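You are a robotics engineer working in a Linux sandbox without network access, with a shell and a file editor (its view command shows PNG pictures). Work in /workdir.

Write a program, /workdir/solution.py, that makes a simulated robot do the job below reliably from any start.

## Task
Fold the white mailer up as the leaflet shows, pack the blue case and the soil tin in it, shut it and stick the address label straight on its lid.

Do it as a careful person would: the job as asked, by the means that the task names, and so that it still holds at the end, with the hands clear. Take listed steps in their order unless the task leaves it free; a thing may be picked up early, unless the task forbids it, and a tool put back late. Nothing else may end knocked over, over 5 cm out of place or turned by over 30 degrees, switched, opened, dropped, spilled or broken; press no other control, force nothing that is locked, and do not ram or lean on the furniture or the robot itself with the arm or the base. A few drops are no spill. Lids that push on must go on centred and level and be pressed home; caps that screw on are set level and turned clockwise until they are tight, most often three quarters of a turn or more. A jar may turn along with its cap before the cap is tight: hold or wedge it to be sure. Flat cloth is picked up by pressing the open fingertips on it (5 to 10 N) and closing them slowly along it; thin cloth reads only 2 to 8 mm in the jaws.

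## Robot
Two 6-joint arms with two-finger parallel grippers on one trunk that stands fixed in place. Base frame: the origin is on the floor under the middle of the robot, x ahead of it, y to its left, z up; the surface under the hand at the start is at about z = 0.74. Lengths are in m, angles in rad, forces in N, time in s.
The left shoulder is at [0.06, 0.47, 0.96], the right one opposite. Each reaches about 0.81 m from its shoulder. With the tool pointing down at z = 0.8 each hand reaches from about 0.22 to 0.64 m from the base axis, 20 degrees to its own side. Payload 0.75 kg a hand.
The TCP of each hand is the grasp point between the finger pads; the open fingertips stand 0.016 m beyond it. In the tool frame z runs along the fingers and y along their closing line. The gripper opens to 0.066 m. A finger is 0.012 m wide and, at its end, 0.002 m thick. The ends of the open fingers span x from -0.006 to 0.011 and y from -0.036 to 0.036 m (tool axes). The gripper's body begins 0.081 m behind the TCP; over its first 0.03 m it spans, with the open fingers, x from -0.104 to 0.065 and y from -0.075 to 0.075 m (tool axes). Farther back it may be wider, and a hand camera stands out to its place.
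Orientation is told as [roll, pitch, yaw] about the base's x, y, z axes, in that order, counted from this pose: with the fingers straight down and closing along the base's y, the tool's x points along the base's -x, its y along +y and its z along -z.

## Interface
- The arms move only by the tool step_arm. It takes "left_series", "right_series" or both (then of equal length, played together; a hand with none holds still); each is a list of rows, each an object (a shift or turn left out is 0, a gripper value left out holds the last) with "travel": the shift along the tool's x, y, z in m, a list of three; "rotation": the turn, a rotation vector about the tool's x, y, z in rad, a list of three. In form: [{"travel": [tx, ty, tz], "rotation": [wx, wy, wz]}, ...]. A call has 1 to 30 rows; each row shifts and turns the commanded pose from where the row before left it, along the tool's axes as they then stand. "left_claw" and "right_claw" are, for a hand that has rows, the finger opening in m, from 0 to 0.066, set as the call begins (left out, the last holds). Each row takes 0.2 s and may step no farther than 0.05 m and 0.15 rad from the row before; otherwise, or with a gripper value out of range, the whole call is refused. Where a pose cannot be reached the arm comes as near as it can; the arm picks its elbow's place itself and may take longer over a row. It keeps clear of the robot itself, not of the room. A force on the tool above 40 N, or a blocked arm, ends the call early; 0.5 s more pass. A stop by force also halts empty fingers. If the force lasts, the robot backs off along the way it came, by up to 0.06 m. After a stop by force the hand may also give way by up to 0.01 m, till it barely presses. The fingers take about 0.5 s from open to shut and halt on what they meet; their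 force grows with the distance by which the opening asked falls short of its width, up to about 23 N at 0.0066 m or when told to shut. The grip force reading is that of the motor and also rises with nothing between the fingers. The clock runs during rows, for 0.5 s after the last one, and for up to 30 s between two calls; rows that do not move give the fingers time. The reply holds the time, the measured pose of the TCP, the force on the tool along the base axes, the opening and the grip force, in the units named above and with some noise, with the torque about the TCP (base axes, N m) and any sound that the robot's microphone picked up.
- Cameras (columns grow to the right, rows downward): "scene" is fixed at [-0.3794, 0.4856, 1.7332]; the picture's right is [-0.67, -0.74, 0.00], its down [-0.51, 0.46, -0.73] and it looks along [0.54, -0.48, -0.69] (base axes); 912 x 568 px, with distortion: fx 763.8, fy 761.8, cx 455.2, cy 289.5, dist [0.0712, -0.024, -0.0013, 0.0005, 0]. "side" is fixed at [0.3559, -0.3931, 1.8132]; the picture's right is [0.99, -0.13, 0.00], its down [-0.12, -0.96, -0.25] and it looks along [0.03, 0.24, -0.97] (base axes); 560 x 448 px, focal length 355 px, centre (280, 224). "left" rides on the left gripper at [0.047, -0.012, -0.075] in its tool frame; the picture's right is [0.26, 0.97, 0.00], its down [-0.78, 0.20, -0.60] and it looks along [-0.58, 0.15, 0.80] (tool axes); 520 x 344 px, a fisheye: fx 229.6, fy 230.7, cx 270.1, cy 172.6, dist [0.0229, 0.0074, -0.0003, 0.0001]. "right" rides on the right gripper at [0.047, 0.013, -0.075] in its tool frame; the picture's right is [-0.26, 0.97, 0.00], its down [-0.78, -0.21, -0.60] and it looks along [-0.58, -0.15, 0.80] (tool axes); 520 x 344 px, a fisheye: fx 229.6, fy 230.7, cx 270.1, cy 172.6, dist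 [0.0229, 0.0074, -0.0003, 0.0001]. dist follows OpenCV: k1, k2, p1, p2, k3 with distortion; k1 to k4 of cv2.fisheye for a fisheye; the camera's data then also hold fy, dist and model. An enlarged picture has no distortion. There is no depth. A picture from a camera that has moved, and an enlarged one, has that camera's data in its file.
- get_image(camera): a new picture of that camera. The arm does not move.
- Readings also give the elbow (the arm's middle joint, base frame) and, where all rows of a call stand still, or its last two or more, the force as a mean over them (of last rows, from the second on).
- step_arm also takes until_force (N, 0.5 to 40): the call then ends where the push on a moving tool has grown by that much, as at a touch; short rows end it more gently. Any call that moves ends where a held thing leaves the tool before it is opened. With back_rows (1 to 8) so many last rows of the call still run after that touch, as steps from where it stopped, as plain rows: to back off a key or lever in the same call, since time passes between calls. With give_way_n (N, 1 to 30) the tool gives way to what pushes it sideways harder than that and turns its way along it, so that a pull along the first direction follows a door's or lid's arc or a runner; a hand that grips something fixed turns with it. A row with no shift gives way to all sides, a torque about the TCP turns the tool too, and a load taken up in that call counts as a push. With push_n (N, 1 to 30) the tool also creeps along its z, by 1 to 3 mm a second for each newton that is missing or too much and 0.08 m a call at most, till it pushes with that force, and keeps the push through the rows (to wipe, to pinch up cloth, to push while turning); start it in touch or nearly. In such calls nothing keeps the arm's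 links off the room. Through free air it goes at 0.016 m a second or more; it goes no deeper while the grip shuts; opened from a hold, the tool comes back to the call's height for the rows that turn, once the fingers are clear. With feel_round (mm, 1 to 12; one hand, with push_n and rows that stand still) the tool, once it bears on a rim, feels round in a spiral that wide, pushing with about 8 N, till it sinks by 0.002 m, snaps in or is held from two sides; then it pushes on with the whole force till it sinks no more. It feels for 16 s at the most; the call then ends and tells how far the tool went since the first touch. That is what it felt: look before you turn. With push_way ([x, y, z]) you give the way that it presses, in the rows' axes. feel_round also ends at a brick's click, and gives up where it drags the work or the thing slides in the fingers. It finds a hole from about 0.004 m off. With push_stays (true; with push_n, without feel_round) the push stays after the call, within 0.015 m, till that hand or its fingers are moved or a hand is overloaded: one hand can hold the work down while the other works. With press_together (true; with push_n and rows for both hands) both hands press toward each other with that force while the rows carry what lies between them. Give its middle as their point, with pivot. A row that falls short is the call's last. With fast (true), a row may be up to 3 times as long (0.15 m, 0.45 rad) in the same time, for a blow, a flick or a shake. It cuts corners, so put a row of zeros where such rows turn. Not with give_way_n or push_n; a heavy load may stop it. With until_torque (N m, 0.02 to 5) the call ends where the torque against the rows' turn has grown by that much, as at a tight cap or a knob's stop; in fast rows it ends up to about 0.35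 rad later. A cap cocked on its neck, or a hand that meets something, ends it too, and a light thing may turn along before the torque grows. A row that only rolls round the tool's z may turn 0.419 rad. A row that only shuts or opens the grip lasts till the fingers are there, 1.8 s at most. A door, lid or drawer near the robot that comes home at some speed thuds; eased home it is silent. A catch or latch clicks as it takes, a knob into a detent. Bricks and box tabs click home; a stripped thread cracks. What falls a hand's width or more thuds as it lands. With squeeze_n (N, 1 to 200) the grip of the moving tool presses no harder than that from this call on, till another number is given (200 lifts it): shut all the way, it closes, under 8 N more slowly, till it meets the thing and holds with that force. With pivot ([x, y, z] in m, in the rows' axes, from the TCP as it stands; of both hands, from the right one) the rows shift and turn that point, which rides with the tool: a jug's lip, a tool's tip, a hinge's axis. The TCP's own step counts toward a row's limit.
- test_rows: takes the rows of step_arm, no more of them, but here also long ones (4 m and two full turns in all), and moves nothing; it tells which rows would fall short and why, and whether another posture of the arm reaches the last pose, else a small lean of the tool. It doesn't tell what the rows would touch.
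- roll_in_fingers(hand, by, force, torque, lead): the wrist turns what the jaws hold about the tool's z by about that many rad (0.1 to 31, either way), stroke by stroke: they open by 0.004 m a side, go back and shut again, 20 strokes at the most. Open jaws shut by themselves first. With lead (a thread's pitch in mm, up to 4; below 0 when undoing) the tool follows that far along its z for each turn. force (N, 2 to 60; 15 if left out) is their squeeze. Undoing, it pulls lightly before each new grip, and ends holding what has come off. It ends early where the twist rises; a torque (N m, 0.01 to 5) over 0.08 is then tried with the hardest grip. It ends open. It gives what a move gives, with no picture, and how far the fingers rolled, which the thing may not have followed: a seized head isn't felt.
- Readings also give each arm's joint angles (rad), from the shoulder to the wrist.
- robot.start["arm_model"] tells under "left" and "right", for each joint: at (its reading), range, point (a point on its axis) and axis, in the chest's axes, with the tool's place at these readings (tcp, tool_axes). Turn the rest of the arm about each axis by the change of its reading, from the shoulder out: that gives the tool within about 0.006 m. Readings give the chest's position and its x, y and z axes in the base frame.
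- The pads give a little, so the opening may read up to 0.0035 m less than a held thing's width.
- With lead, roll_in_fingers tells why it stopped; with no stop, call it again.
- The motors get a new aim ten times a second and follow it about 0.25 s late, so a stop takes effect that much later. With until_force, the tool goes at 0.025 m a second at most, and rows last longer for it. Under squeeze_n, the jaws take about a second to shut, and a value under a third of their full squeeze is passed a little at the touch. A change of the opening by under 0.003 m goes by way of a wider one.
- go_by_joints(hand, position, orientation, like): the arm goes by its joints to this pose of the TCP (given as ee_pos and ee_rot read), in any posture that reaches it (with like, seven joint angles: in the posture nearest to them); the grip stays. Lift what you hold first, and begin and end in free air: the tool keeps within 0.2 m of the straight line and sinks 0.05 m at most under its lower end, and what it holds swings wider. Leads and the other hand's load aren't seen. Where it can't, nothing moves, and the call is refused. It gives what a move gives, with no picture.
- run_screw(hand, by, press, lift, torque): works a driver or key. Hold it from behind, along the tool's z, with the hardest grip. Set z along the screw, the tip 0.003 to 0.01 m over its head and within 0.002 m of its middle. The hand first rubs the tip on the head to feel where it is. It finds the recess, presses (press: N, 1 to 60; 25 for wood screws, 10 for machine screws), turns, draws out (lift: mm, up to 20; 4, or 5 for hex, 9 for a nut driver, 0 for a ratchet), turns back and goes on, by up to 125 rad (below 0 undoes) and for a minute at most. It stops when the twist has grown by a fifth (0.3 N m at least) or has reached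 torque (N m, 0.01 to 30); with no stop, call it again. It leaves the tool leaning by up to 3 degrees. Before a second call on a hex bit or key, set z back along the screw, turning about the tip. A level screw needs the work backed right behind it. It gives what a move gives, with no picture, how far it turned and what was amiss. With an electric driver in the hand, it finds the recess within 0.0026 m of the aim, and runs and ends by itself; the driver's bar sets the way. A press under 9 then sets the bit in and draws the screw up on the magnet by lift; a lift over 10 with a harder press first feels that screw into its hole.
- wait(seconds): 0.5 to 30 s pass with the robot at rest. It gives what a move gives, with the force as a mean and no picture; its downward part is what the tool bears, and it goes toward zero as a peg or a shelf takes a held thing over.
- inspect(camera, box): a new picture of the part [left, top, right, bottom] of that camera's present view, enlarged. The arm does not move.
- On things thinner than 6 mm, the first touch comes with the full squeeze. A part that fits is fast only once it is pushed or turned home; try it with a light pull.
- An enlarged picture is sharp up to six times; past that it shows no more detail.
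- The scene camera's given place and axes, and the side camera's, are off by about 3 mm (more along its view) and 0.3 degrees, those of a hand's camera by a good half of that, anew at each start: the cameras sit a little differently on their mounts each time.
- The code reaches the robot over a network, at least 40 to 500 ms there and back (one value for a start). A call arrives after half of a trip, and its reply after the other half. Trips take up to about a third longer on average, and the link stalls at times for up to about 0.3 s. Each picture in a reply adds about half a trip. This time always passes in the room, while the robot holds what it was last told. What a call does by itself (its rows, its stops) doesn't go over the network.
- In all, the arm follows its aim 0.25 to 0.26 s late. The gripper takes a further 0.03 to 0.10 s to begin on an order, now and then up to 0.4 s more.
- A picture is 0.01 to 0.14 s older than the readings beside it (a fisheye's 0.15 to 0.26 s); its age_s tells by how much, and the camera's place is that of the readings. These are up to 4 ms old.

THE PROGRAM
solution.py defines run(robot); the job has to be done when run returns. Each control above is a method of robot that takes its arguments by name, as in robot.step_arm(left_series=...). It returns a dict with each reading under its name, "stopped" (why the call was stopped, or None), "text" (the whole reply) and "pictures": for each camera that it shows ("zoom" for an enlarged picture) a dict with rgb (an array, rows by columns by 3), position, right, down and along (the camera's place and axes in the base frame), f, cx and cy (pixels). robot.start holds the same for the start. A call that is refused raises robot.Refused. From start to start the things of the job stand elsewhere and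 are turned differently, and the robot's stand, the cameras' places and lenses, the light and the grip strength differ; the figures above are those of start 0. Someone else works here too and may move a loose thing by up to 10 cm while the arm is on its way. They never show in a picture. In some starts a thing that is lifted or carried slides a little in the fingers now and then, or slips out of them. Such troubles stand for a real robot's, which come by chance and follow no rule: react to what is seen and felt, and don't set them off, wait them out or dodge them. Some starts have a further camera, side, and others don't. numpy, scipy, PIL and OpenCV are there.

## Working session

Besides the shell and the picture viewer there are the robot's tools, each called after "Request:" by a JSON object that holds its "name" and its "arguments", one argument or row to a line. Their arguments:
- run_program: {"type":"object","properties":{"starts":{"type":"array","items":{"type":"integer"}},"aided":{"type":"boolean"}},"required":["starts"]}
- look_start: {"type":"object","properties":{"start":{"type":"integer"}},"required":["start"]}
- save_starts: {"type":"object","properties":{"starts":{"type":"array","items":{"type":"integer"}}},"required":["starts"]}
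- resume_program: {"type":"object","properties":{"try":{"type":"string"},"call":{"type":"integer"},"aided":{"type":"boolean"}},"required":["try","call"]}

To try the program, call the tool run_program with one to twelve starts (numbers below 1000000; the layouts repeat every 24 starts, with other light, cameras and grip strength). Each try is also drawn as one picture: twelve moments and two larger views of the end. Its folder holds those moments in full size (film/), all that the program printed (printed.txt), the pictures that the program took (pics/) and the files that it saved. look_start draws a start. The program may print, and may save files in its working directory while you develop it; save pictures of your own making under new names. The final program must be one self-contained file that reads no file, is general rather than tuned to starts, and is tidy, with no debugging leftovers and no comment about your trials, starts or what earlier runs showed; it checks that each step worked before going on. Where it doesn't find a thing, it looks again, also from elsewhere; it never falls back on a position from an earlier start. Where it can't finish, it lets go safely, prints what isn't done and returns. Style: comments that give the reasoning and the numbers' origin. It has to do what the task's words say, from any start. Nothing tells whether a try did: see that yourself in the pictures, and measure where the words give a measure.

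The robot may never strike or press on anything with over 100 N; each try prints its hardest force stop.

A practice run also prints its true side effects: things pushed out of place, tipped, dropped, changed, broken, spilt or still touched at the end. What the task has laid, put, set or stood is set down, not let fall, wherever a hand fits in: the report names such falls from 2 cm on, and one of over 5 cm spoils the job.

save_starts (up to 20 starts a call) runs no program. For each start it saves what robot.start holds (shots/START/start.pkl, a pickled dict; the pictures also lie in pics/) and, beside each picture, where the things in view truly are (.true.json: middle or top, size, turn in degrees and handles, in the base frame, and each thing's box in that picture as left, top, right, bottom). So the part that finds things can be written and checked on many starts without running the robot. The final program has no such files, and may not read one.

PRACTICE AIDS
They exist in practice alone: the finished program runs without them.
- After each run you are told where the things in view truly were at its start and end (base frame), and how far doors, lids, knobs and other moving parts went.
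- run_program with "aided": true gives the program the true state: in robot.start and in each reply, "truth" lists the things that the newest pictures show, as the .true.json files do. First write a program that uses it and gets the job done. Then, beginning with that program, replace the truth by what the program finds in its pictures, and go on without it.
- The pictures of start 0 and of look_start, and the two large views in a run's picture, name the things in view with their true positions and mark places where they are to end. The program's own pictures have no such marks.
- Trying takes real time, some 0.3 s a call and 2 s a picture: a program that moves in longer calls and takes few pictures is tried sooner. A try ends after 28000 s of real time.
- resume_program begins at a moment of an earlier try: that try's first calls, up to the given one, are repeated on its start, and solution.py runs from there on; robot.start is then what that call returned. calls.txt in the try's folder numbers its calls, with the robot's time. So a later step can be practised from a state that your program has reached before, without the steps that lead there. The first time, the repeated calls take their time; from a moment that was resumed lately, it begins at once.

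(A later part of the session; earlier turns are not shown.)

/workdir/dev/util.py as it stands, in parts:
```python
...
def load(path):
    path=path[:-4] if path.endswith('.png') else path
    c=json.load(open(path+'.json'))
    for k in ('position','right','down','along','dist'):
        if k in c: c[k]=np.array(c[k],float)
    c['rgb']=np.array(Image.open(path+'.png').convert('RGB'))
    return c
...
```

```bash
cd /workdir/dev; cat C.py D.py geo.py fit0.py lib0.py util.py p.py; cat ../solution.py
```

```text
from B import *
def state(b):
    if not getattr(b,'A',0): b.A=dict(FW=84,BW=84,ROW=90,LOW=90,RWT=80,LWT=80,RIW=100,LIW=100,RFE=90,LFE=90,RBE=90,LBE=90)
    for t in b.last.get('truth',[]):
        if 'now' in t: b.A[''.join(w[0] for w in t['name'].split()[2:]).upper()]=t['now']
    b.reframe()
def on(b,n,p,**k):
    R,t=geo.panels(dict(b.A,**k))[n][0]; return R@np.array(p,float)+t,R
def seat(b,h,y=-18):
    s=SG[h];P=lambda x,z:P3(b,h,s*x,y,z)
    b.go(**{h:P(89.5,72)},step=25); b.go(**{h:P(88,70)},claw={h:3},hold=1)
    b.go(**{h:P(88,60)},step=3,push={h:(0,0,-8)},hold=2); b.show('press',[h])
    b.go(**{h:P(88,80)},push={h:(0,0,0)})
def tuck(b,h='right',to=110,r=38,x=50,dwell=0):
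    s=SG[h]; b.skip=('TF',)
    def P(t,back=0):
        p,R=on(b,'TF',(s*(x+back),231.5+r,1.5),TF=t); return p,R@tool(-s*X,Z,-Y)
    b.fly(**{h:P(0,60)},claw={h:40}); b.go(**{h:P(0)},step=20); b.show('at',[h])
    b.go(**{h:P(0)},claw={h:0},hold=3); b.show('gripped',[h])
    for T in ((15,30),(45,60),(75,90),(100,to)):
        b.go(**{h:[P(t) for t in T]},step=12,rstep=.14); b.show('tw')
    b.go(**{h:[P(t) for t in np.linspace(to,.55*to,5)[1:]]},rstep=.14); setA(b,TF=.55*to)
    b.go(**{h:P(.55*to)},claw={h:24},hold=1); b.go(**{h:P(.55*to,70)}); b.skip=(); b.show('tucked')
def wing(b,h,r=42,u=56,tilt=25,dwell=3):
    s=SG[h]; n=h[0].upper()+'LW'; b.skip=(n,'L')
    Rl=on(b,'L',(0,0,0))[1]; R=Rl@tool(-s*X*np.cos(np.radians(tilt))-Y*np.sin(np.radians(tilt)),Z,Y); nrm=Rl@Z
    def W(t,r=r,off=0): return on(b,n,(s*(82.5+r),117+u,-off),**{n:t})[0]
    k={h:tipof(R,nrm,66)}
    b.fly(**{h:(W(0,r+50,15),R)},claw={h:66},pt=k); b.go(**{h:W(0,r,10)},pt=k); b.show('at',[h],k)
    for T in ((0,15,30),(45,60),(75,90),(105,120,135)):
        b.go(**{h:[W(t) for t in T]},pt=k,step=10); b.show('sweep',pt=k)
    for g,t in((50,142),(36,147),(24,155)):
        k={h:tipof(R,nrm,g)}; b.go(**{h:W(t)},pt=k,claw={h:g},hold=1); b.show('vee',pt=k)
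    p=on(b,'L',(s*42,117+u,4.5))[0]
    b.go(**{h:p},claw={h:0},hold=5*dwell,push={h:(0,0,-6)}); b.show('squeezed'); setA(b,**{n:172})
def unwing(b):
    P={h:b.tip(h,TIP,True) for h in HANDS}; nrm=on(b,'L',(0,0,0))[1]@Z
    b.go(**{h:P[h][0]+22*nrm for h in HANDS},claw={h:66 for h in HANDS},hold=2,push={h:(0,0,0) for h in HANDS}); setA(b,RLW=95,LLW=95)
    b.go(**{h:[P[h][0]*[0,1,1]+22*nrm+SG[h]*100*X,P[h][0]*[0,1,1]+22*nrm+SG[h]*150*X+30*Z] for h in HANDS},step=20); b.skip=(); b.show('wings')
def away(b,h): b.fly(**{h:((SG[h]*170,-18,130),pose(SG[h],0,5))})
WN={'right':'RLW','left':'LLW'}
def wgrip(b,h,t,back=0,l=41,r=37,u=75):
    s=SG[h];n=WN[h];p,R=on(b,n,(s*(82.5+r),117+u,1.5),**{n:t})
    R=R@tool(-Y*np.cos(np.radians(l))-s*X*np.sin(np.radians(l)),Z,-s*X); return p-back*R[:,2],R
def wtwist(b,to=108,rest=58):
    b.skip=('RLW','LLW')
    b.fly(**{h:wgrip(b,h,0,60) for h in HANDS},claw={h:40 for h in HANDS}); b.go(**{h:wgrip(b,h,0) for h in HANDS},step=20); b.show('at')
    b.go(**{h:wgrip(b,h,0) for h in HANDS},claw={h:0 for h in HANDS},hold=3); b.show('gripped')
    for h in ('right','left'):
        for T in ((15,30,45),(60,75,90),(100,to)):
            b.go(**{h:[wgrip(b,h,t) for t in T]},step=12,rstep=.14,hold=10*(T[-1]==to)); b.show('tw')
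        b.go(**{h:[wgrip(b,h,t) for t in np.linspace(to,rest,5)[1:]]},rstep=.14); setA(b,**{WN[h]:rest})
    b.go(**{h:wgrip(b,h,rest) for h in HANDS},claw={h:24 for h in HANDS},hold=1); b.go(**{h:wgrip(b,h,rest,60) for h in HANDS}); b.skip=(); b.show('twisted')
def wvee(b,r=30,u=62,tilt=25,dwell=3,rest=58,yaw=12):
    b.skip=('RLW','LLW','L'); Rl=on(b,'L',(0,0,0))[1]; nrm=Rl@Z
    RR=lambda h,yaw:Rl@ry(SG[h]*yaw)@tool(-SG[h]*X*np.cos(np.radians(tilt))-Y*np.sin(np.radians(tilt)),Z,Y)
    R={h:RR(h,yaw) for h in HANDS}
    def W(h,t,off=0): return on(b,WN[h],(SG[h]*(82.5+r),117+u,-off),**{WN[h]:t})[0]
    K=lambda g:{h:tipof(R[h],nrm,g) for h in HANDS}; k=K(42)
    if hasattr(b,'dry'): print([(h,b.Rb.T@b.Rb@R[h][:,2]) for h in HANDS])
    b.fly(**{h:(W(h,rest)+SG[h]*45*X+15*Z,R[h]) for h in HANDS},claw={h:42 for h in HANDS},pt=k)
    b.go(**{h:W(h,rest)+SG[h]*10*X for h in HANDS},pt=k); b.show('at',pt=k)
    for T in ((rest,75,90),(105,),(120,)):
        b.go(**{h:[W(h,t) for t in T] for h in HANDS},pt=k,step=8,push={h:-SG[h]*X*6*(T[-1]-55)/80 for h in HANDS},ramp=True); b.show('sweep',pt=k)
    for g,t,f in((30,130,5),(22,142,3)):
        k=K(g); b.go(**{h:(W(h,t),RR(h,yaw/2)) for h in HANDS},pt=k,claw={h:g for h in HANDS},hold=1,push={h:-SG[h]*f*X for h in HANDS},ramp=True); b.show('vee',pt=k)
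    b.go(**{h:(on(b,'L',(SG[h]*52,117+u,4.5))[0],RR(h,0)) for h in HANDS},claw={h:0 for h in HANDS},hold=5*dwell,push={h:(0,0,0) for h in HANDS}); b.show('squeezed')
    unwing(b)
def wv1(b,h,r=30,u=62,tilt=25,dwell=3,rest=58,yaw=12):
    b.skip=('RLW','LLW','L'); Rl=on(b,'L',(0,0,0))[1]; nrm=Rl@Z; o=OTHER[h]; s=SG[h]; n=WN[h]
    RR=lambda yaw:Rl@ry(s*yaw)@tool(-s*X*np.cos(np.radians(tilt))-Y*np.sin(np.radians(tilt)),Z,Y)
    R=RR(yaw); W=lambda t:on(b,n,(s*(82.5+r),117+u,0),**{n:t})[0]
    K=lambda g:{h:tipof(R,nrm,g)}; k=K(42); ps=lambda f:{h:-s*X*f,o:s*X*f*.8}
    b.fly(**{h:(W(rest)+s*45*X+15*Z,R)},claw={h:42},pt=k)
    b.go(**{h:W(rest)+s*10*X},pt=k); b.show('at',pt=k)
    for T in ((rest,75,90),(105,),(120,)):
        b.go(**{h:[W(t) for t in T],o:stay(b,o)},pt=k,step=8,push=ps(6*(T[-1]-55)/80),ramp=True); b.show('sweep',pt=k)
    for g,t,f in((30,130,5),(22,142,3)):
        k=K(g); b.go(**{h:(W(t),RR(yaw/2)),o:stay(b,o)},pt=k,claw={h:g},hold=1,push=ps(f),ramp=True); b.show('vee',pt=k)
    b.go(**{h:(on(b,'L',(s*52,117+u,4.5))[0],RR(0)),o:stay(b,o)},claw={h:0},hold=5*dwell,push=ps(0)); b.show('squeezed')
def steer(b,L,T,L0,r=40,x=-15,kl=.33,kt=.33):
    p,R=on(b,'TF',(x,231.5+r,0),L=L,TF=T); A=[on(b,'L',(0,117,1.5),L=L)[0],on(b,'TF',(0,231.5,1.5),L=L,TF=T)[0]]
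    M=np.array([kl*np.radians(min(L-L0,9+.42*L))*.6,kt*np.radians(T-53)])*1e3
    f=np.linalg.solve([[-(p-a)[2],(p-a)[1]] for a in A],M)
    return p,np.r_[0,f],-R[:,2]
def shut(b):
    h,o='right','left'; b.skip=('TF',); RR=lambda f:pose(1,22-f*.4,f); L0=b.A['L']
    lid=lambda L,u=25,off=0:on(b,'L',(-32,117+u,-off),L=L)[0]; Rl=lambda a:tool((.72,-.2,-.66),(0,-.85,.5),Z)
    p,_,n=steer(b,L0,53,L0)
    b.fly(right=(p+40*Z,RR(5)),left=(lid(L0)+[-20,25,50],Rl(6)),claw={h:0,o:0})
    b.go(right=p+8*Z,left=lid(L0,off=8),learn=True); b.show('at')
    def to(path,f,N):
        F=steer(b,*path[-1],L0)[1]; L=path[-1][0]
        b.go(right=[(steer(b,L,T,L0)[0]+2*steer(b,L,T,L0)[2],RR(f)) for L,T in path],left=[(lid(l,off=5),Rl(max(0,6-f/3))) for l,_ in path],step=6,push=dict(right=F,left=N*on(b,'L',(0,0,0),L=L)[1]@Z-N*.3*Y),ramp=True); setA(b,L=L,TF=path[-1][1]); b.show(f'{path[-1]} {F.round()}')
    to([(L0,53),(L0+8,62),(L0+14,75)],10,1); to([(48,88),(54,97)],18,3); to([(62,101)],25,4); to([(70,101)],25,5); to([(76,100)],25,5)
    p=stay(b,h); b.go(right=[p-15*Y+3*Z,p-35*Y+25*Z],left=lid(80),push={h:(0,0,0),o:(0,-2,-12)},ramp=True,step=8); b.show('let go')
    p=on(b,'L',(15,215,0),L=94)[0]; b.go(right=[(p+70*Z-30*Y,RR(10)),p+50*Z]); b.go(right=p,step=8,push={h:(0,0,-8)},ramp=True,hold=3); setA(b,L=96,TF=88); b.show('home')
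    b.go(left=stay(b,o)+[-60,0,80],push={o:(0,0,0)}); b.go(right=p+60*Z,push={h:(0,0,0)},step=6,hold=5); b.show('free')
if __name__=='__main__':
    b=Dry(392,-9,-92);state(b);away(b,'left');away(b,'right');b.acc=None;b.A.update(TF=53,L=27,RLW=95,LLW=95)
    shut(b)
from C import *
def thing(b,n): return [t for t in b.last['truth'] if t['name']==n]
def lab(b):
    for t in thing(b,'address label'): print('   label',(b.Rb.T@(1e3*np.array(t['centre'])-b.o)).round(),t['yaw'],t['tilt'],t['size'],t['foot_top_z'],[(k,v) for k,v in t.items() if k not in('name','centre','yaw','tilt','size','foot_top_z','box')])
def LR(az,el): return tool((np.cos(np.radians(az))*np.cos(np.radians(el)),np.sin(np.radians(az))*np.cos(np.radians(el)),-np.sin(np.radians(el))),Z,Y)
def pick(b,az=3,el=30):
    h='left'; R=LR(az,el); p=np.array([-22,-37,73.]); back=R[:,2]*[1,1,0]
    b.fly(left=(p-45*back+50*Z,R),claw={h:22}); b.go(left=p-40*back,learn=True); b.go(left=p,step=10,hold=1); b.show('at',[h]); lab(b)
    b.snap('scene',at=(0,-10,70),size=80); b.snap('left')
    b.go(left=p,claw={h:0},hold=4); b.show('shut',[h]); lab(b); b.snap('scene',at=(0,-10,70),size=80)
    b.go(left=p+[0,-10,10],step=4,hold=1); b.show('peel',[h]); lab(b); b.snap('scene',at=(0,-10,70),size=80)
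    b.go(left=p+[0,-20,50],step=8,hold=1); b.show('up',[h]); lab(b); b.snap('scene',at=(0,-10,100),size=100); b.snap('left')
def lay(b,az=3,el=30):
    h,o='left','right'; R=LR(az,el); g=np.array([-22,-37+8,0.]); z=59
    b.fly(left=(g+[11,0,z+75],R),right=((110,0,130),pose(1,20,5)),claw={o:0})
    b.go(left=g+[11,0,z+50],learn=True); b.show('hover'); lab(b)
    b.go(left=g+[11,0,z+36],step=5,hold=1); b.show('touch',[h]); lab(b); b.snap('scene',at=(0,0,70),size=110)
    b.go(left=[g+[6,0,z+25],g+[2.5,0,z+15]],step=5,hold=1); b.show('half',[h]); lab(b)
    b.go(left=g+[0,0,z+6],step=4,hold=1); b.show('low',[h]); lab(b); b.snap('scene',at=(0,0,70),size=110)
    p=np.array([22,8,z+.7]); b.go(right=[p+[10,0,40],p+8*Z]); b.go(right=p,step=4,push={o:(0,0,-4)},hold=2); b.show('press'); lab(b); b.snap('scene',at=(0,0,70),size=110)
    b.go(left=g+[0,0,z+8],claw={h:10},hold=2); b.show('open',[h]); lab(b); b.snap('scene',at=(0,0,70),size=110)
    b.go(left=[g+[-10,-6,z+8],g+[-30,-15,z+12],g+[-60,-15,z+40]],step=8); b.show('out',[h]); lab(b); b.snap('scene',at=(0,0,70),size=110)
    b.go(right=[p+10*Z,p+[60,0,80]],push={o:(0,0,0)}); b.show('free'); lab(b); b.snap('scene',at=(0,0,70),size=110)
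from arm import *
from scipy.spatial import cKDTree
def boxpts(x,y,z,d=9):
    g=[np.linspace(a,b,max(2,int((b-a)/d)+1)) for a,b in(x,y,z)]
    P=np.stack(np.meshgrid(*g,indexing='ij'),-1).reshape(-1,3)
    return P[((P==P.min(0))|(P==P.max(0))).any(1)]
BODY={'rail':boxpts((-20,25),(-76,76),(-99,-73)),'plate':boxpts((-35,32),(-50,50),(-104,-97)),'cam':boxpts((45,66),(-22,22),(-94,-71)),
 'mount':boxpts((-110,-35),(-26,26),(-137,-94)),'motor':boxpts((-35,20),(-22,22),(-215,-99))}
def finger(gap,sg):
    P=[]
    for d in np.arange(0,90,4.):
        s=min(d/66,1)
        for x in np.linspace(-3.5-24.5*s,8.5+20.5*s,3+int(s*5)):
            for y in(6*d/73,2+min(24*d/51,24)): P.append([x,sg*(gap/2+y),16-d])
    return np.array(P)
def parts(gap): return dict(BODY,fp=finger(gap,1),fm=finger(gap,-1))
def cloud(p,R,gap): return p+np.vstack(list(parts(gap).values()))@R.T
def armcloud(a,q,gap):
    p,R=a.fk(q); Rr,t=np.eye(3),np.zeros(3);pts=[]
    for ax,c,d in zip(a.axis,a.point,q-a.at):
        Q=turn(ax*d);pts.append(Rr@c+t);t,Rr=t+Rr@(c-Q@c),Rr@Q
    return cloud(p,R,gap),np.linspace(pts[2],pts[4],12)
# card: name -> (parent, hinge point, hinge axis, polygon) for the right half; mirrored for the left
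def panels(A):
    """A: angles by short names FW BW L T  and per side (R/L): FE BE OW WT IW LW"""
    out={}
    def sub(T,c,ax,a):
        Q=turn(np.array(ax,float)*np.radians(a));c=np.array([*c,1.5]);return T[0]@Q,T[0]@(c-Q@c)+T[1]
    def put(n,T,poly): out[n]=(T,np.array(poly,float))
    I=(np.eye(3),np.zeros(3));g=lambda k:A.get(k,0)
    put('floor',I,[(-93,-59),(93,-59),(93,59),(-93,59)])
    F=sub(I,(0,-59),(-1,0,0),g('FW'));B=sub(I,(0,59),(1,0,0),g('BW'));L=sub(B,(0,117),(1,0,0),g('L'));T=sub(L,(0,231.5),(1,0,0),g('TF'))
    put('FW',F,[(-91.5,-59),(-91.5,-117.3),(91.5,-117.3),(91.5,-59)]);put('BW',B,[(-91.5,59),(91.5,59),(91.5,117),(-91.5,117)])
    put('L',L,[(-83.5,117),(83.5,117),(83.5,231.5),(-83.5,231.5)]);put('TF',T,[(-78.5,231.5),(78.5,231.5),(78.5,270),(65,284.5),(-65,284.5),(-78.5,270)])
    for n,s in(('R',1),('L',-1)):
        m=lambda P,sy=1:[(s*x,sy*y) for x,y in P];ax=(0,-s,0)
        ear=[(90,62),(146.3,66),(146.3,99.3),(121,113.5),(90,115.3)]
        put(n+'FE',sub(F,(s*90,0),ax,g(n+'FE')),m(ear,-1));put(n+'BE',sub(B,(s*90,0),ax,g(n+'BE')),m(ear))
        put(n+'LW',sub(L,(s*82.5,0),ax,g(n+'LW')),m([(82.5,120),(99,126),(114,140),(132.5,168.5),(132.5,208.5),(82.5,225.5)]))
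        O=sub(I,(s*93,0),ax,g(n+'OW'));W=sub(O,(s*151,0),ax,g(n+'WT'));N=sub(W,(s*158,0),ax,g(n+'IW'))
        put(n+'OW',O,m([(93,-60.8),(151,-60.8),(151,60.8),(93,60.8)]));put(n+'WT',W,m([(151,-57),(158,-57),(158,57),(151,57)]))
        put(n+'IW',N,m([(158,-57),(216,-53.8),(216,53.8),(158,57)]))
    return out
def sdist(panel,P):
    """distance of points from a panel's 3 mm slab"""
    (R,t),poly=panel;Q=(P-t)@R;a=poly;b=np.roll(poly,-1,0);e=b-a
    u=np.clip(((Q[:,None,:2]-a)*e).sum(2)/(e*e).sum(1),0,1);d=np.linalg.norm(Q[:,None,:2]-a-u[...,None]*e,axis=2).min(1)
    cr=e[:,0]*(Q[:,None,1]-a[:,1])-e[:,1]*(Q[:,None,0]-a[:,0]);ins=(cr>=0).all(1)|(cr<=0).all(1)
    return np.hypot(np.where(ins,0,d),Q[:,2]-1.5)-1.5
def near(p,R,gap,A,lim=6):
    o=[];pn=panels(A)
    for k,P in parts(gap).items():
        P=p+P@R.T
        if P[:,2].min()<lim+3 and k[0]!='f' or P[:,2].min()<-1: o.append(f'{k}-table {P[:,2].min():.0f}')
        for n,x in pn.items():
            d=sdist(x,P)
            if d.min()<lim: o.append(f'{k}-{n} {d.min():.0f}'+(f'@{16-((P[d.argmin()]-p)@R)[2]:.0f}' if k[0]=='f' else ''))
    return ', '.join(o)
def draw(scenes,path='/tmp/v.png',k=.75):
    import cv2
    rows=[]
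    for A,hands in scenes:
        col=[]
        for M in(np.array([[1,0,0],[0,-1,0.]]),np.array([[1,0,0],[0,0,-1.]]),np.array([[0,1,0],[0,0,-1.]])):
            top=M[1,1]!=0;im=np.full((300 if top else 200,400,3),255,np.uint8);o=np.array([200,170 if top else 190])
            f=lambda P:(o+k*P@M.T).astype(np.int32)
            for (R,t),poly in panels(A).values(): cv2.polylines(im,[f(np.c_[poly,np.full(len(poly),1.5)]@R.T+t)],True,(0,0,0))
            for (p,R,g),c in zip(hands,((255,0,0),(0,0,255))):
                for P in parts(g).values(): cv2.polylines(im,[cv2.convexHull(f(p+P@R.T))],True,c)
            col.append(im)
        rows.append(np.vstack(col))
    cv2.imwrite(path,np.hstack(rows))
import sys; sys.path.insert(0,'/workdir/dev')
from util import *
from lib0 import *
from scipy.optimize import least_squares
from scipy.ndimage import map_coordinates
HALF=[(0,284.5),(56.5,284.5),(65,282.8),(72,278),(76.8,271),(78.5,262.5),(78.5,233),(83.5,233),(83.5,225.5),(132.5,208.5),(132.5,168.5),(127,159),(121,149),(114,140),(107,132),(99,126),(92,122),(83.5,120),None,
 (91.5,115.3),(121,113.5),(146.3,99.3),(146.3,66),None,(153.3,60.8),(153.3,57),(216,53.8),(216,43),None,(216,19),(216,-19),None,(216,-43),(216,-53.8),(153.3,-57),(153.3,-60.8),None,
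 (146.3,-66),(146.3,-99.3),(121,-113.5),(91.5,-115.3),None,(91.5,-117.3),(11,-117.3)]
def samples(step=6):
    P=[];N=[]
    for sg in(1,-1):
        for a,b in zip(HALF,HALF[1:]):
            if a is None or b is None: continue
            a=np.array(a,float);b=np.array(b,float);L=np.linalg.norm(b-a)
            if L<7: continue
            t=(b-a)/L;n=np.array([-t[1],t[0]]);k=max(1,int(L/step))
            for i in range(k):
                q=a+(b-a)*(i+.5)/k;P.append([sg*q[0],q[1],0]);N.append([sg*n[0],n[1],0])
    return np.array(P)/1e3,np.array(N,float)
def moved(c,x):
    d=dict(c);Q=expm(x[3:]);d['position']=c['position']+x[:3]
    for k in('right','down','along'): d[k]=Q@c[k]
    return d
def fitcam(c,o,yaw,draw=None):
    P,N=samples();Rz=expm([0,0,yaw]);P=P@Rz.T+o;N=N@Rz.T
    rgb=c['rgb'].astype(np.float32);W=cv2.GaussianBlur(rgb[...,0],(0,0),.7)
    x=np.zeros(6)
    for rng in(25,14,8,4,3):
        d=moved(c,x);u=project(d,P);n=project(d,P+N*1e-3)-u
        T=np.c_[-N[:,1],N[:,0],N[:,2]];t=project(d,P+T*1e-3)-u;t/=np.linalg.norm(t,axis=1)[:,None]
        m=np.c_[t[:,1],-t[:,0]];m*=np.sign((m*n).sum(1))[:,None]
        s=np.arange(-rng-4,rng+4.01,.25);q=u[:,None]+s[None,:,None]*m[:,None]
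        prof=map_coordinates(W,[q[...,1],q[...,0]],order=1,cval=np.nan)
        g=prof[:,:-8]-prof[:,8:];g=np.nan_to_num(g);g[:,:12]=0;g[:,-12:]=0
        i=g.argmax(1);e=u+s[i+4][:,None]*m;out=e+4*m
        col=np.stack([map_coordinates(rgb[...,k],[out[:,1],out[:,0]],order=1) for k in range(3)],1)
        ok=(g.max(1)>25)&(col[:,1]>col[:,0]*1.08)&(col[:,1]>45)&((P-d['position'])@d['along']>0.01)
        f=lambda x:((project(moved(c,x),P[ok])-e[ok])*m[ok]).sum(1)
        r=least_squares(lambda x:np.r_[f(x),x[:3]/.03,x[3:]/.15],x,loss='cauchy',f_scale=max(.5,rng/6),x_scale=[.01]*3+[.03]*3);x=r.x
    res=f(x)
    if draw:
        im=cv2.resize(c['rgb'],None,fx=2,fy=2)
        for a in project(c,P): cv2.circle(im,tuple((a*2+.5).astype(int).tolist()),1,(0,0,255),-1)
        for a,k in zip(project(moved(c,x),P),ok): cv2.circle(im,tuple((a*2+.5).astype(int).tolist()),2,(255,0,0) if k else (255,255,0),-1)
        Image.fromarray(im).save(draw)
    return x,ok.sum(),np.median(abs(res))
if __name__=='__main__':
    st,log=pickle.load(open(sys.argv[1],'rb'));o=[float(sys.argv[2]),float(sys.argv[3]),.743];yaw=np.radians(float(sys.argv[4]))
    out=[]
    for k,e in enumerate(log):
        h=e['h'];c=e['img']['pictures'][h]
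        x,n,r=fitcam(c,o,yaw,f'/tmp/f{k}.png')
        p=np.array(e['img'][h+'_ee_pos'] if h+'_ee_pos' in e['img'] else e['last'][h+'_ee_pos'])
        dt=x[:3]+(expm(x[3:])-np.eye(3))@(p-c['position'])
        R=rpy2R(e['last'][h+'_ee_rot'])
        print(k,h,n,round(r,2),'dTCP',np.round(dt*1e3,1),'drot',np.round(np.degrees(x[3:]),1),'in tool',np.round(R.T@dt*1e3,1),np.round(np.degrees(R.T@x[3:]),1))
        out.append((h,e['last'][h+'_joint angles'],p,R,dt,x[3:],n,r))
    pickle.dump((st['arm_model'],out),open(sys.argv[1].replace('log','fit'),'wb'))
import numpy as np, pickle, time
from scipy.spatial.transform import Rotation as Rot
R0=np.diag([-1.,1,-1])
def rpy2R(r): return Rot.from_euler('xyz',r).as_matrix()@R0
def R2rpy(R): return Rot.from_matrix(R@R0).as_euler('xyz')
def rv(R): return Rot.from_matrix(R).as_rotvec()
def expm(w): return Rot.from_rotvec(w).as_matrix()
def tool(az,tilt,spin=0):
    """tool leaning `tilt` deg toward azimuth az; spin 0: closing axis level, camera (+x) on the underside/back"""
    d=np.radians
    return expm([0,0,d(az)])@expm([0,-d(tilt),0])@R0@expm([0,0,d(spin)])
class Bot:
    def __init__(s,robot):
        s.r=robot; s.last=robot.start; s.cmd={h:s.meas(h) for h in('left','right')}
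    def meas(s,h): return np.array(s.last[h+'_ee_pos']),rpy2R(s.last[h+'_ee_rot'])
    def rows(s,h,poses):
        p,R=s.cmd[h]; out=[]
        for q,Q in poses:
            out.append({'travel':(R.T@(q-p)).tolist(),'rotation':rv(R.T@Q).tolist()}); p,R=np.array(q),Q
        return out
    def play(s,paths,claw={},**kw):
        n=max(len(v) for v in paths.values())
        for i in range(0,n,30):
            a=dict(kw)
            for h,v in paths.items():
                v=(v+[v[-1]]*(n-len(v)))[i:i+30]
                a[h+'_series']=s.rows(h,v); s.cmd[h]=v[-1]
                if h in claw: a[h+'_claw']=claw[h]
            s.last=s.r.step_arm(**a)
            if s.last['stopped']:
                print('STOP',s.last['stopped'])
                for h in paths: s.cmd[h]=s.meas(h)
                break
        return s.last
    def go(s,step=0.03,rstep=0.14,claw={},hold=0,kw={},**t):
        t={h:(np.array(v[0],float),v[1] if v[1] is not None else s.cmd[h][1]) for h,v in t.items()}
        n=max(max(np.linalg.norm(q-s.cmd[h][0])/step,np.linalg.norm(rv(s.cmd[h][1].T@Q))/rstep) for h,(q,Q) in t.items())
        n=max(1,int(np.ceil(n))); paths={}
        for h,(q,Q) in t.items():
            p,R=s.cmd[h]; w=rv(R.T@Q)
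            paths[h]=[(p+(q-p)*k/n,R@expm(w*k/n)) for k in range(1,n+1)]+[(q,Q)]*hold
        return s.play(paths,claw,**kw)
    def err(s,h):
        p,R=s.meas(h); q,Q=s.cmd[h]
        return np.round((p-q)*1e3,1),np.round(np.degrees(rv(R@Q.T)),1)
    def show(s,tag=''):
        for h in('left','right'):
            print(tag,h[0],'p',np.round(s.meas(h)[0]*1e3,1),'err',*s.err(h),'F',s.last[h+'_wrist_force'],'gap',s.last[h+'_finger_gap'])
import json, numpy as np, cv2
from PIL import Image
def load(path):
    path=path[:-4] if path.endswith('.png') else path
    c=json.load(open(path+'.json'))
    for k in ('position','right','down','along','dist'):
        if k in c: c[k]=np.array(c[k],float)
    c['rgb']=np.array(Image.open(path+'.png').convert('RGB'))
    return c
def project(c,P):
    P=np.asarray(P,float)-c['position']
    x=P@c['right'];y=P@c['down'];z=P@c['along']
    f=c['f'];fy=c.get('fy',f);m=c.get('model')
    if m=='fisheye':
        r=np.hypot(x,y)+1e-12;th=np.arctan2(r,z);k=c['dist']
        td=th*(1+k[0]*th**2+k[1]*th**4+k[2]*th**6+k[3]*th**8)
        u=x/r*td;v=y/r*td
    else:
        u=x/z;v=y/z
        if m=='radial':
            k1,k2,p1,p2,k3=c['dist'];r2=u*u+v*v;g=1+k1*r2+k2*r2**2+k3*r2**3
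            u,v=u*g+2*p1*u*v+p2*(r2+2*u*u),v*g+p1*(r2+2*v*v)+2*p2*u*v
    return np.stack([f*u+c['cx'],fy*v+c['cy']],-1)
def rectify(c,o,ex,ey,xr,yr,res):
    xs=np.arange(xr[0],xr[1],res);ys=np.arange(yr[1],yr[0],-res)
    X,Y=np.meshgrid(xs,ys)
    P=np.asarray(o)+X[...,None]*np.asarray(ex)+Y[...,None]*np.asarray(ey)
    uv=project(c,P).astype(np.float32)
    return cv2.remap(c['rgb'],uv[...,0],uv[...,1],cv2.INTER_LINEAR)
import sys; sys.path.insert(0,'/workdir/dev')
from bot import *
st=pickle.load(open('/workdir/shots/14/start.pkl','rb'));A={h:Arm(st,h) for h in HANDS}
Rb=rz(-90);o=np.array([337,-15,740.])
def chk(tag,h,p,R,pt,gap,ang):
    P=np.array(p)-R@pt;q,m=A[h].ik(o+Rb@P,Rb@R,A[h].q)
    print(tag,'miss',round(m),np.degrees(q).round(),geo.near(P,R,gap,ang));return P,R,gap
if __name__=='__main__':
  for th,phi,beta in((0,42,0),(20,35,10),(45,15,25),(70,0,35),(100,0,40),(125,0,45),(135,0,50)):
    chk(f'crank{th}','right',*eargrip(th,phi,beta),TIP,3,{'BW':th,'RBE':phi})
  for th in(0,90,110):
    chk('hold','left',(-65,-40,6),lean(40,40),TIP,66,{'BW':th})
  for th in(120,140,165):
    chk('press','left',wall(th,47,3,-40),tool(dirv(0,10)+0*Y,X,Y),TIP,30,{'BW':th})
    chk('press','left',wall(th,47,3,-40),tool(dirv(0,25),X,-Y),TIP,0,{'BW':th})
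from sys import path; path.insert(0,'/workdir/dev')
from D import *
def run(robot):
    b=resume(robot,'073',295); b.skip=(); b.mute=('side','wing','ear','inner','outer','top')
    state(b); z=59
    h,o='right','left'
    b.fly(left=((-30,85,100),pose(-1,28,-10)@rz(180)),right=((30,-85,100),pose(1,22,8)),claw={o:0})
    b.go(left=(-10,80,45),right=(10,-80,45),learn=True); b.show('at')
    for y,f in ((73,2),(70,4),(68,7),(66,10),(65,14)):
        b.go(left=(-10,y,45),right=(10,-y,45),push={o:(0,-f,0),h:(0,f,0)},step=3,hold=2,ramp=True); b.show('sq')
    b.snap('scene',at=(0,0,50),size=130)
    b.go(left=(-30,85,47),right=(30,-85,47),push={o:(0,0,0),h:(0,0,0)},step=5,ramp=True)
    b.go(left=[(-30,85,100),(-200,0,120)],right=[(30,-85,100),(250,0,140)]); b.show('free'); lab(b)
    b.snap('scene',at=(0,0,50),size=130); b.snap('side',at=(0,0,50),size=130)
```

```bash
cd /workdir; ls shots/0 shots/0/pics; ls runs | tail -5; cat > /tmp/m.py <<'E'
import cv2,numpy as np,pickle
ims=[]
for s in (0,3,15,13):
    st=pickle.load(open(f'shots/{s}/start.pkl','rb'))
    ims.append(cv2.resize(st['pictures']['scene']['rgb'],None,fx=.85,fy=.85))
cv2.imwrite('/tmp/a.png',np.vstack([np.hstack(ims[:2]),np.hstack(ims[2:])])[...,::-1])
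print(st.keys()); print({k:v for k,v in st['pictures']['left'].items() if k!='rgb'}); print(st['arm_model']['left']); print(st['arm_model']['right'])
E
python /tmp/m.py; cat shots/0/pics/000_scene.true.json | head -c 2500
```

```text
shots/0:
pics
start.pkl

shots/0/pics:
000_left.json
000_left.png
000_left.true.json
000_right.json
000_right.png
000_right.true.json
000_scene.json
000_scene.png
000_scene.true.json
000_side.json
000_side.png
000_side.true.json
072_start14
073_start14
074_start14
075_start14
076_start14
dict_keys(['stopped', 'text', 't', 'left_ee_pos', 'left_ee_rot', 'left_wrist_force', 'left_torque', 'left_finger_gap', 'left_grip_force', 'left_joint angles', 'left_elbow', 'right_ee_pos', 'right_ee_rot', 'right_wrist_force', 'right_torque', 'right_finger_gap', 'right_grip_force', 'right_joint angles', 'right_elbow', 'chest position', 'chest axes', 'pictures', 'arm_model'])
{'position': array([0.3423, 0.2389, 1.0764]), 'right': array([-0.251 ,  0.9678,  0.0156]), 'down': array([0.7866, 0.1946, 0.586 ]), 'along': array([ 0.5642,  0.1594, -0.8102]), 'f': 229.6, 'cx': 270.1, 'cy': 172.6, 'fy': 230.7, 'dist': array([ 0.0229,  0.0074, -0.0003,  0.0001]), 'model': 'fisheye', 'age_s': 0.242}
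{'at': [0.58661, 0.14591, 0.0, 1.58528, 0.00017, 1.43152, 0.58154], 'range': [[-3.05433, 3.05433], [-1.81514, 1.22173], [0.0, 0.0], [0.03491, 3.10669], [-3.05433, 3.05433], [-1.8326, 2.19911], [-3.05433, 3.05433]], 'point': [[0.06, 0.47, -0.048], [0.06, 0.47, 0.0], [0.06, 0.47, 0.0], [0.1454, 0.4132, 0.2882], [0.3098, 0.304, 0.2562], [0.392, 0.2493, 0.2402], [0.3902, 0.2505, 0.1355]], 'axis': [[0.0, 0.0, -1.0], [0.5535, 0.8328, 0.0], [0.0, 0.0, 0.0], [0.5535, 0.8328, 0.0], [-0.8221, 0.5464, 0.1597], [0.5535, 0.8329, -0.0002], [0.0178, -0.0116, 0.9998]], 'slides': [False, False, False, False, False, False, False], 'tcp': [0.3886, 0.2516, 0.0405], 'tool_axes': [[-0.9998, 0.004, 0.017], [0.0042, 0.9999, 0.0115], [-0.017, 0.0116, -0.9998]]}
{'at': [0.95696, 0.52203, 0.0, 1.09886, 0.00052, 1.54287, 0.94981], 'range': [[-3.05433, 3.05433], [-1.81514, 1.22173], [0.0, 0.0], [0.03491, 3.10669], [-3.05433, 3.05433], [-1.8326, 2.19911], [-3.05433, 3.05433]], 'point': [[0.06, -0.47, -0.0481], [0.06, -0.47, 0.0], [0.06, -0.47, 0.0], [0.1759, -0.3055, 0.2303], [0.2909, -0.1422, 0.2203], [0.3485, -0.0606, 0.2153], [0.3471, -0.0624, 0.1106]], 'axis': [[0.0, 0.0, 1.0], [-0.8175, 0.576, 0.0], [0.0, 0.0, 0.0], [-0.8175, 0.576, 0.0], [0.5752, 0.8165, -0.0502], [-0.8175, 0.576, 0.0005], [-0.0132, -0.0179, -0.9998]], 'slides': [False, False, False, False, False, False, False], 'tcp': [0.3459, -0.0641, 0.0156], 'tool_axes': [[-0.9999, -0.0063, 0.0125], [-0.0065, 0.9998, -0.0178], [-0.0124, -0.0179, -0.9998]]}
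{"time_s": 0.0, "things": [{"name": "white mailer", "centre": [0.439, -0.11, 0.741], "size": [0.186, 0.118, 0.003], "yaw": 46.0, "tilt": 0, "foot_top_z": [0.74, 0.743], "box": [345, 281, 452, 330]}, {"name": "blue case", "centre": [0.405, -0.456, 0.757], "size": [0.1, 0.034, 0.018], "yaw": -154.0, "tilt": 0, "foot_top_z": [0.748, 0.766], "box": [518, 215, 570, 242]}, {"name": "white mailer inside", "top": [0.436, -0.107, 0.743], "size": [0.142, 0.091], "yaw": 46.0}, {"name": "soil tin", "centre": [0.371, -0.386, 0.757], "size": [0.044, 0.044, 0.018], "yaw": -154.0, "tilt": 0, "foot_top_z": [0.748, 0.766], "box": [520, 241, 543, 262]}, {"name": "address label", "centre": [0.311, 0.242, 0.815], "size": [0.07, 0.085, 0.0], "yaw": -68.0, "tilt": 0, "foot_top_z": [0.814, 0.816], "box": [247, 400, 303, 455]}, {"name": "white mailer lid", "centre": [0.314, 0.012, 0.741], "moves": "turns", "axis": [0.7, 0.72, 0.0], "pivot": [0.355, -0.028, 0.741], "now": -0.0, "shut_open": [90.0, 0.0], "box": [336, 349, 441, 405]}, {"name": "white mailer back wall", "centre": [0.376, -0.048, 0.741], "moves": "turns", "axis": [0.7, 0.72, 0.0], "pivot": [0.397, -0.069, 0.741], "now": -0.0, "shut_open": [90.0, 0.0], "box": [341, 325, 447, 354]}, {"name": "white mailer right lid wing", "centre": [0.385, 0.087, 0.741], "handles": [[0.39, 0.11, 0.741]], "moves": "turns", "axis": [0.72, -0.7, 0.0], "pivot": [0.372, 0.069, 0.741], "now": 0.0, "shut_open": [90.0, 0.0], "box": [309, 350, 346, 399]}, {"name": "white mailer right back ear", "centre": [0.458, 0.034, 0.741], "handles": [[0.475, 0.046, 0.741]], "moves": "turns", "axis": [0.72, -0.7, 0.0], "pivot": [0.438, 0.016, 0.741], "now": 0.0, "shut_open": [90.0, 0.0], "box": [315, 326, 347, 349]}, {"name": "white mailer tuck flap", "centre": [0.255, 0.07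, 0.741], "handles": [[0.242, 0.082, 0.741]], "moves": "turns", "axis": [0.7, 0.72, 0.0], "pivot": [0.273, 0.052, 0.741], "now": -0.0, "shut_open": [90.0, 0.0], "box": [335, 401, 419, 430]}, {"name": "white mailer left lid wing", "centre": [0.241, -0.061, 0.741], "handles": [[0.218, -0.067, 0.741]], "moves": "turns", "axis": [-0.72, 0.7, 0.0], "pivot": [0.258, -0.048, 0.741], "now": 0.0, "shut_open": [90.0, 0.0], "box": [437, 354, 466, 392]}, {"name": "white mailer left back ear", "centre": [0.296, -0.132, 0.741], "handles": [[0.284, -0.15, 0.741]], "moves": "turns", "axis": [-0.72, 0.7, 0.0], "pivot": [0.312, -0.112, 0.741], "now": 0.0, "shut_open": [90.0, 0.0], "box": [445, 330, 477, 353]
```

View /tmp/a.png

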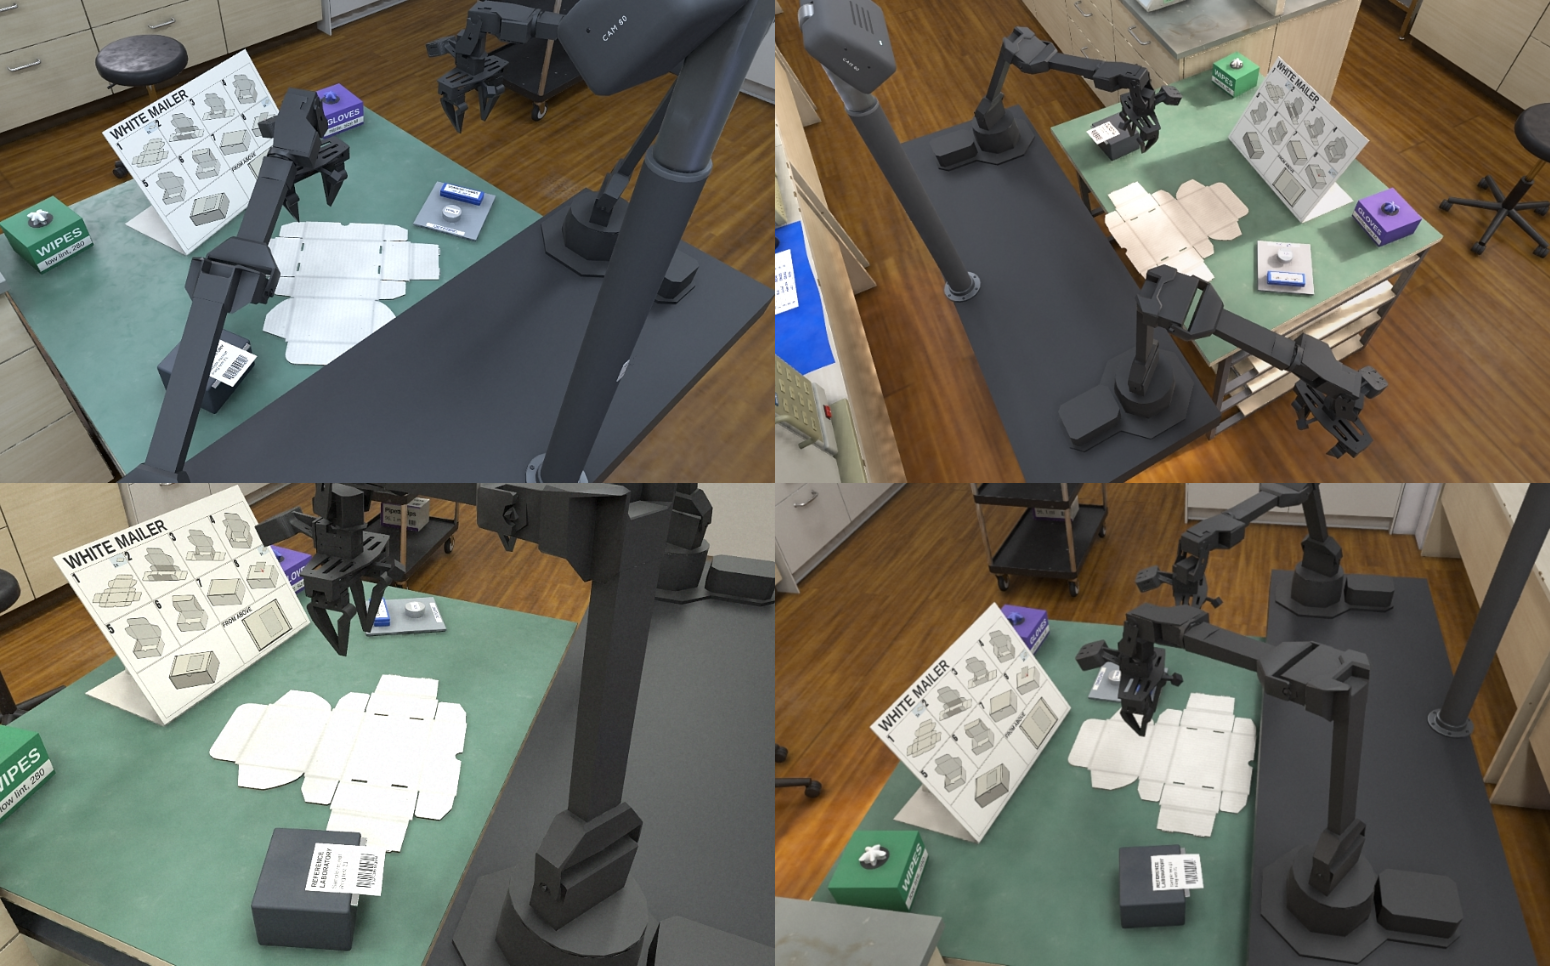

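```bash
cd /workdir; ls runs/*/pics/*left.png runs/*/pics/*right.png | grep -v '/000_' | awk -F/ '{print $2}' | uniq -c | tr '\n' ' '; ls runs/076_start14 runs/076_start14/film runs/076_start14/pics | head -80; head -5 runs/076_start14/calls.txt
```

```text
     28 006_start14       3 007_start14       1 008_start14       1 009_start14       3 046_start0       3 046_start1       3 046_start14       3 046_start2       3 046_start3       3 046_start4       1 051_start14       1 054_start14       1 055_start14       1 056_start14       1 067_start14       2 068_start14       2 072_start14       1 073_start14 runs/076_start14:
c296.pkl
c297.pkl
c298.pkl
c299.pkl
c300.pkl
c301.pkl
c302.pkl
c303.pkl
c304.pkl
c305.pkl
c306.pkl
c307.pkl
calls.txt
film
film.png
pics
printed.txt
solution.py

runs/076_start14/film:
00_574s.png
01_574s.png
02_574s.png
03_574s.png
04_574s.png
05_574s.png
06_589s.png
07_589s.png
08_589s.png
09_589s.png
10_589s.png
11_589s.png

runs/076_start14/pics:
365_zoom.json
365_zoom.png
373_zoom.json
373_zoom.png
376_zoom.json
376_zoom.png
377_zoom.json
377_zoom.png
1 1.8 s step_arm
2 3.8 s step_arm
3 4.8 s step_arm
4 6.2 s step_arm
5 8.3 s step_arm
```

```bash
cd /workdir; cat > /tmp/m.py <<'E'
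import cv2,numpy as np,glob
F=[f for r in ('051','054','055','056','067','068','072','073') for f in glob.glob(f'runs/{r}_*/pics/*left.png')+glob.glob(f'runs/{r}_*/pics/*right.png') if '/000_' not in f]
F=F[:7]+sorted(glob.glob('runs/006_*/pics/*left.png'))[3:5]
print(F)
ims=[cv2.imread(f) for f in F]
cv2.imwrite('/tmp/a.png',np.vstack([np.hstack(ims[i:i+3]) for i in range(0,9,3)]))
E
python /tmp/m.py
```

```text
['runs/051_start14/pics/124_left.png', 'runs/054_start14/pics/192_right.png', 'runs/055_start14/pics/193_right.png', 'runs/056_start14/pics/199_right.png', 'runs/067_start14/pics/329_left.png', 'runs/068_start14/pics/335_left.png', 'runs/068_start14/pics/331_left.png', 'runs/006_start14/pics/008_left.png', 'runs/006_start14/pics/011_left.png']
```

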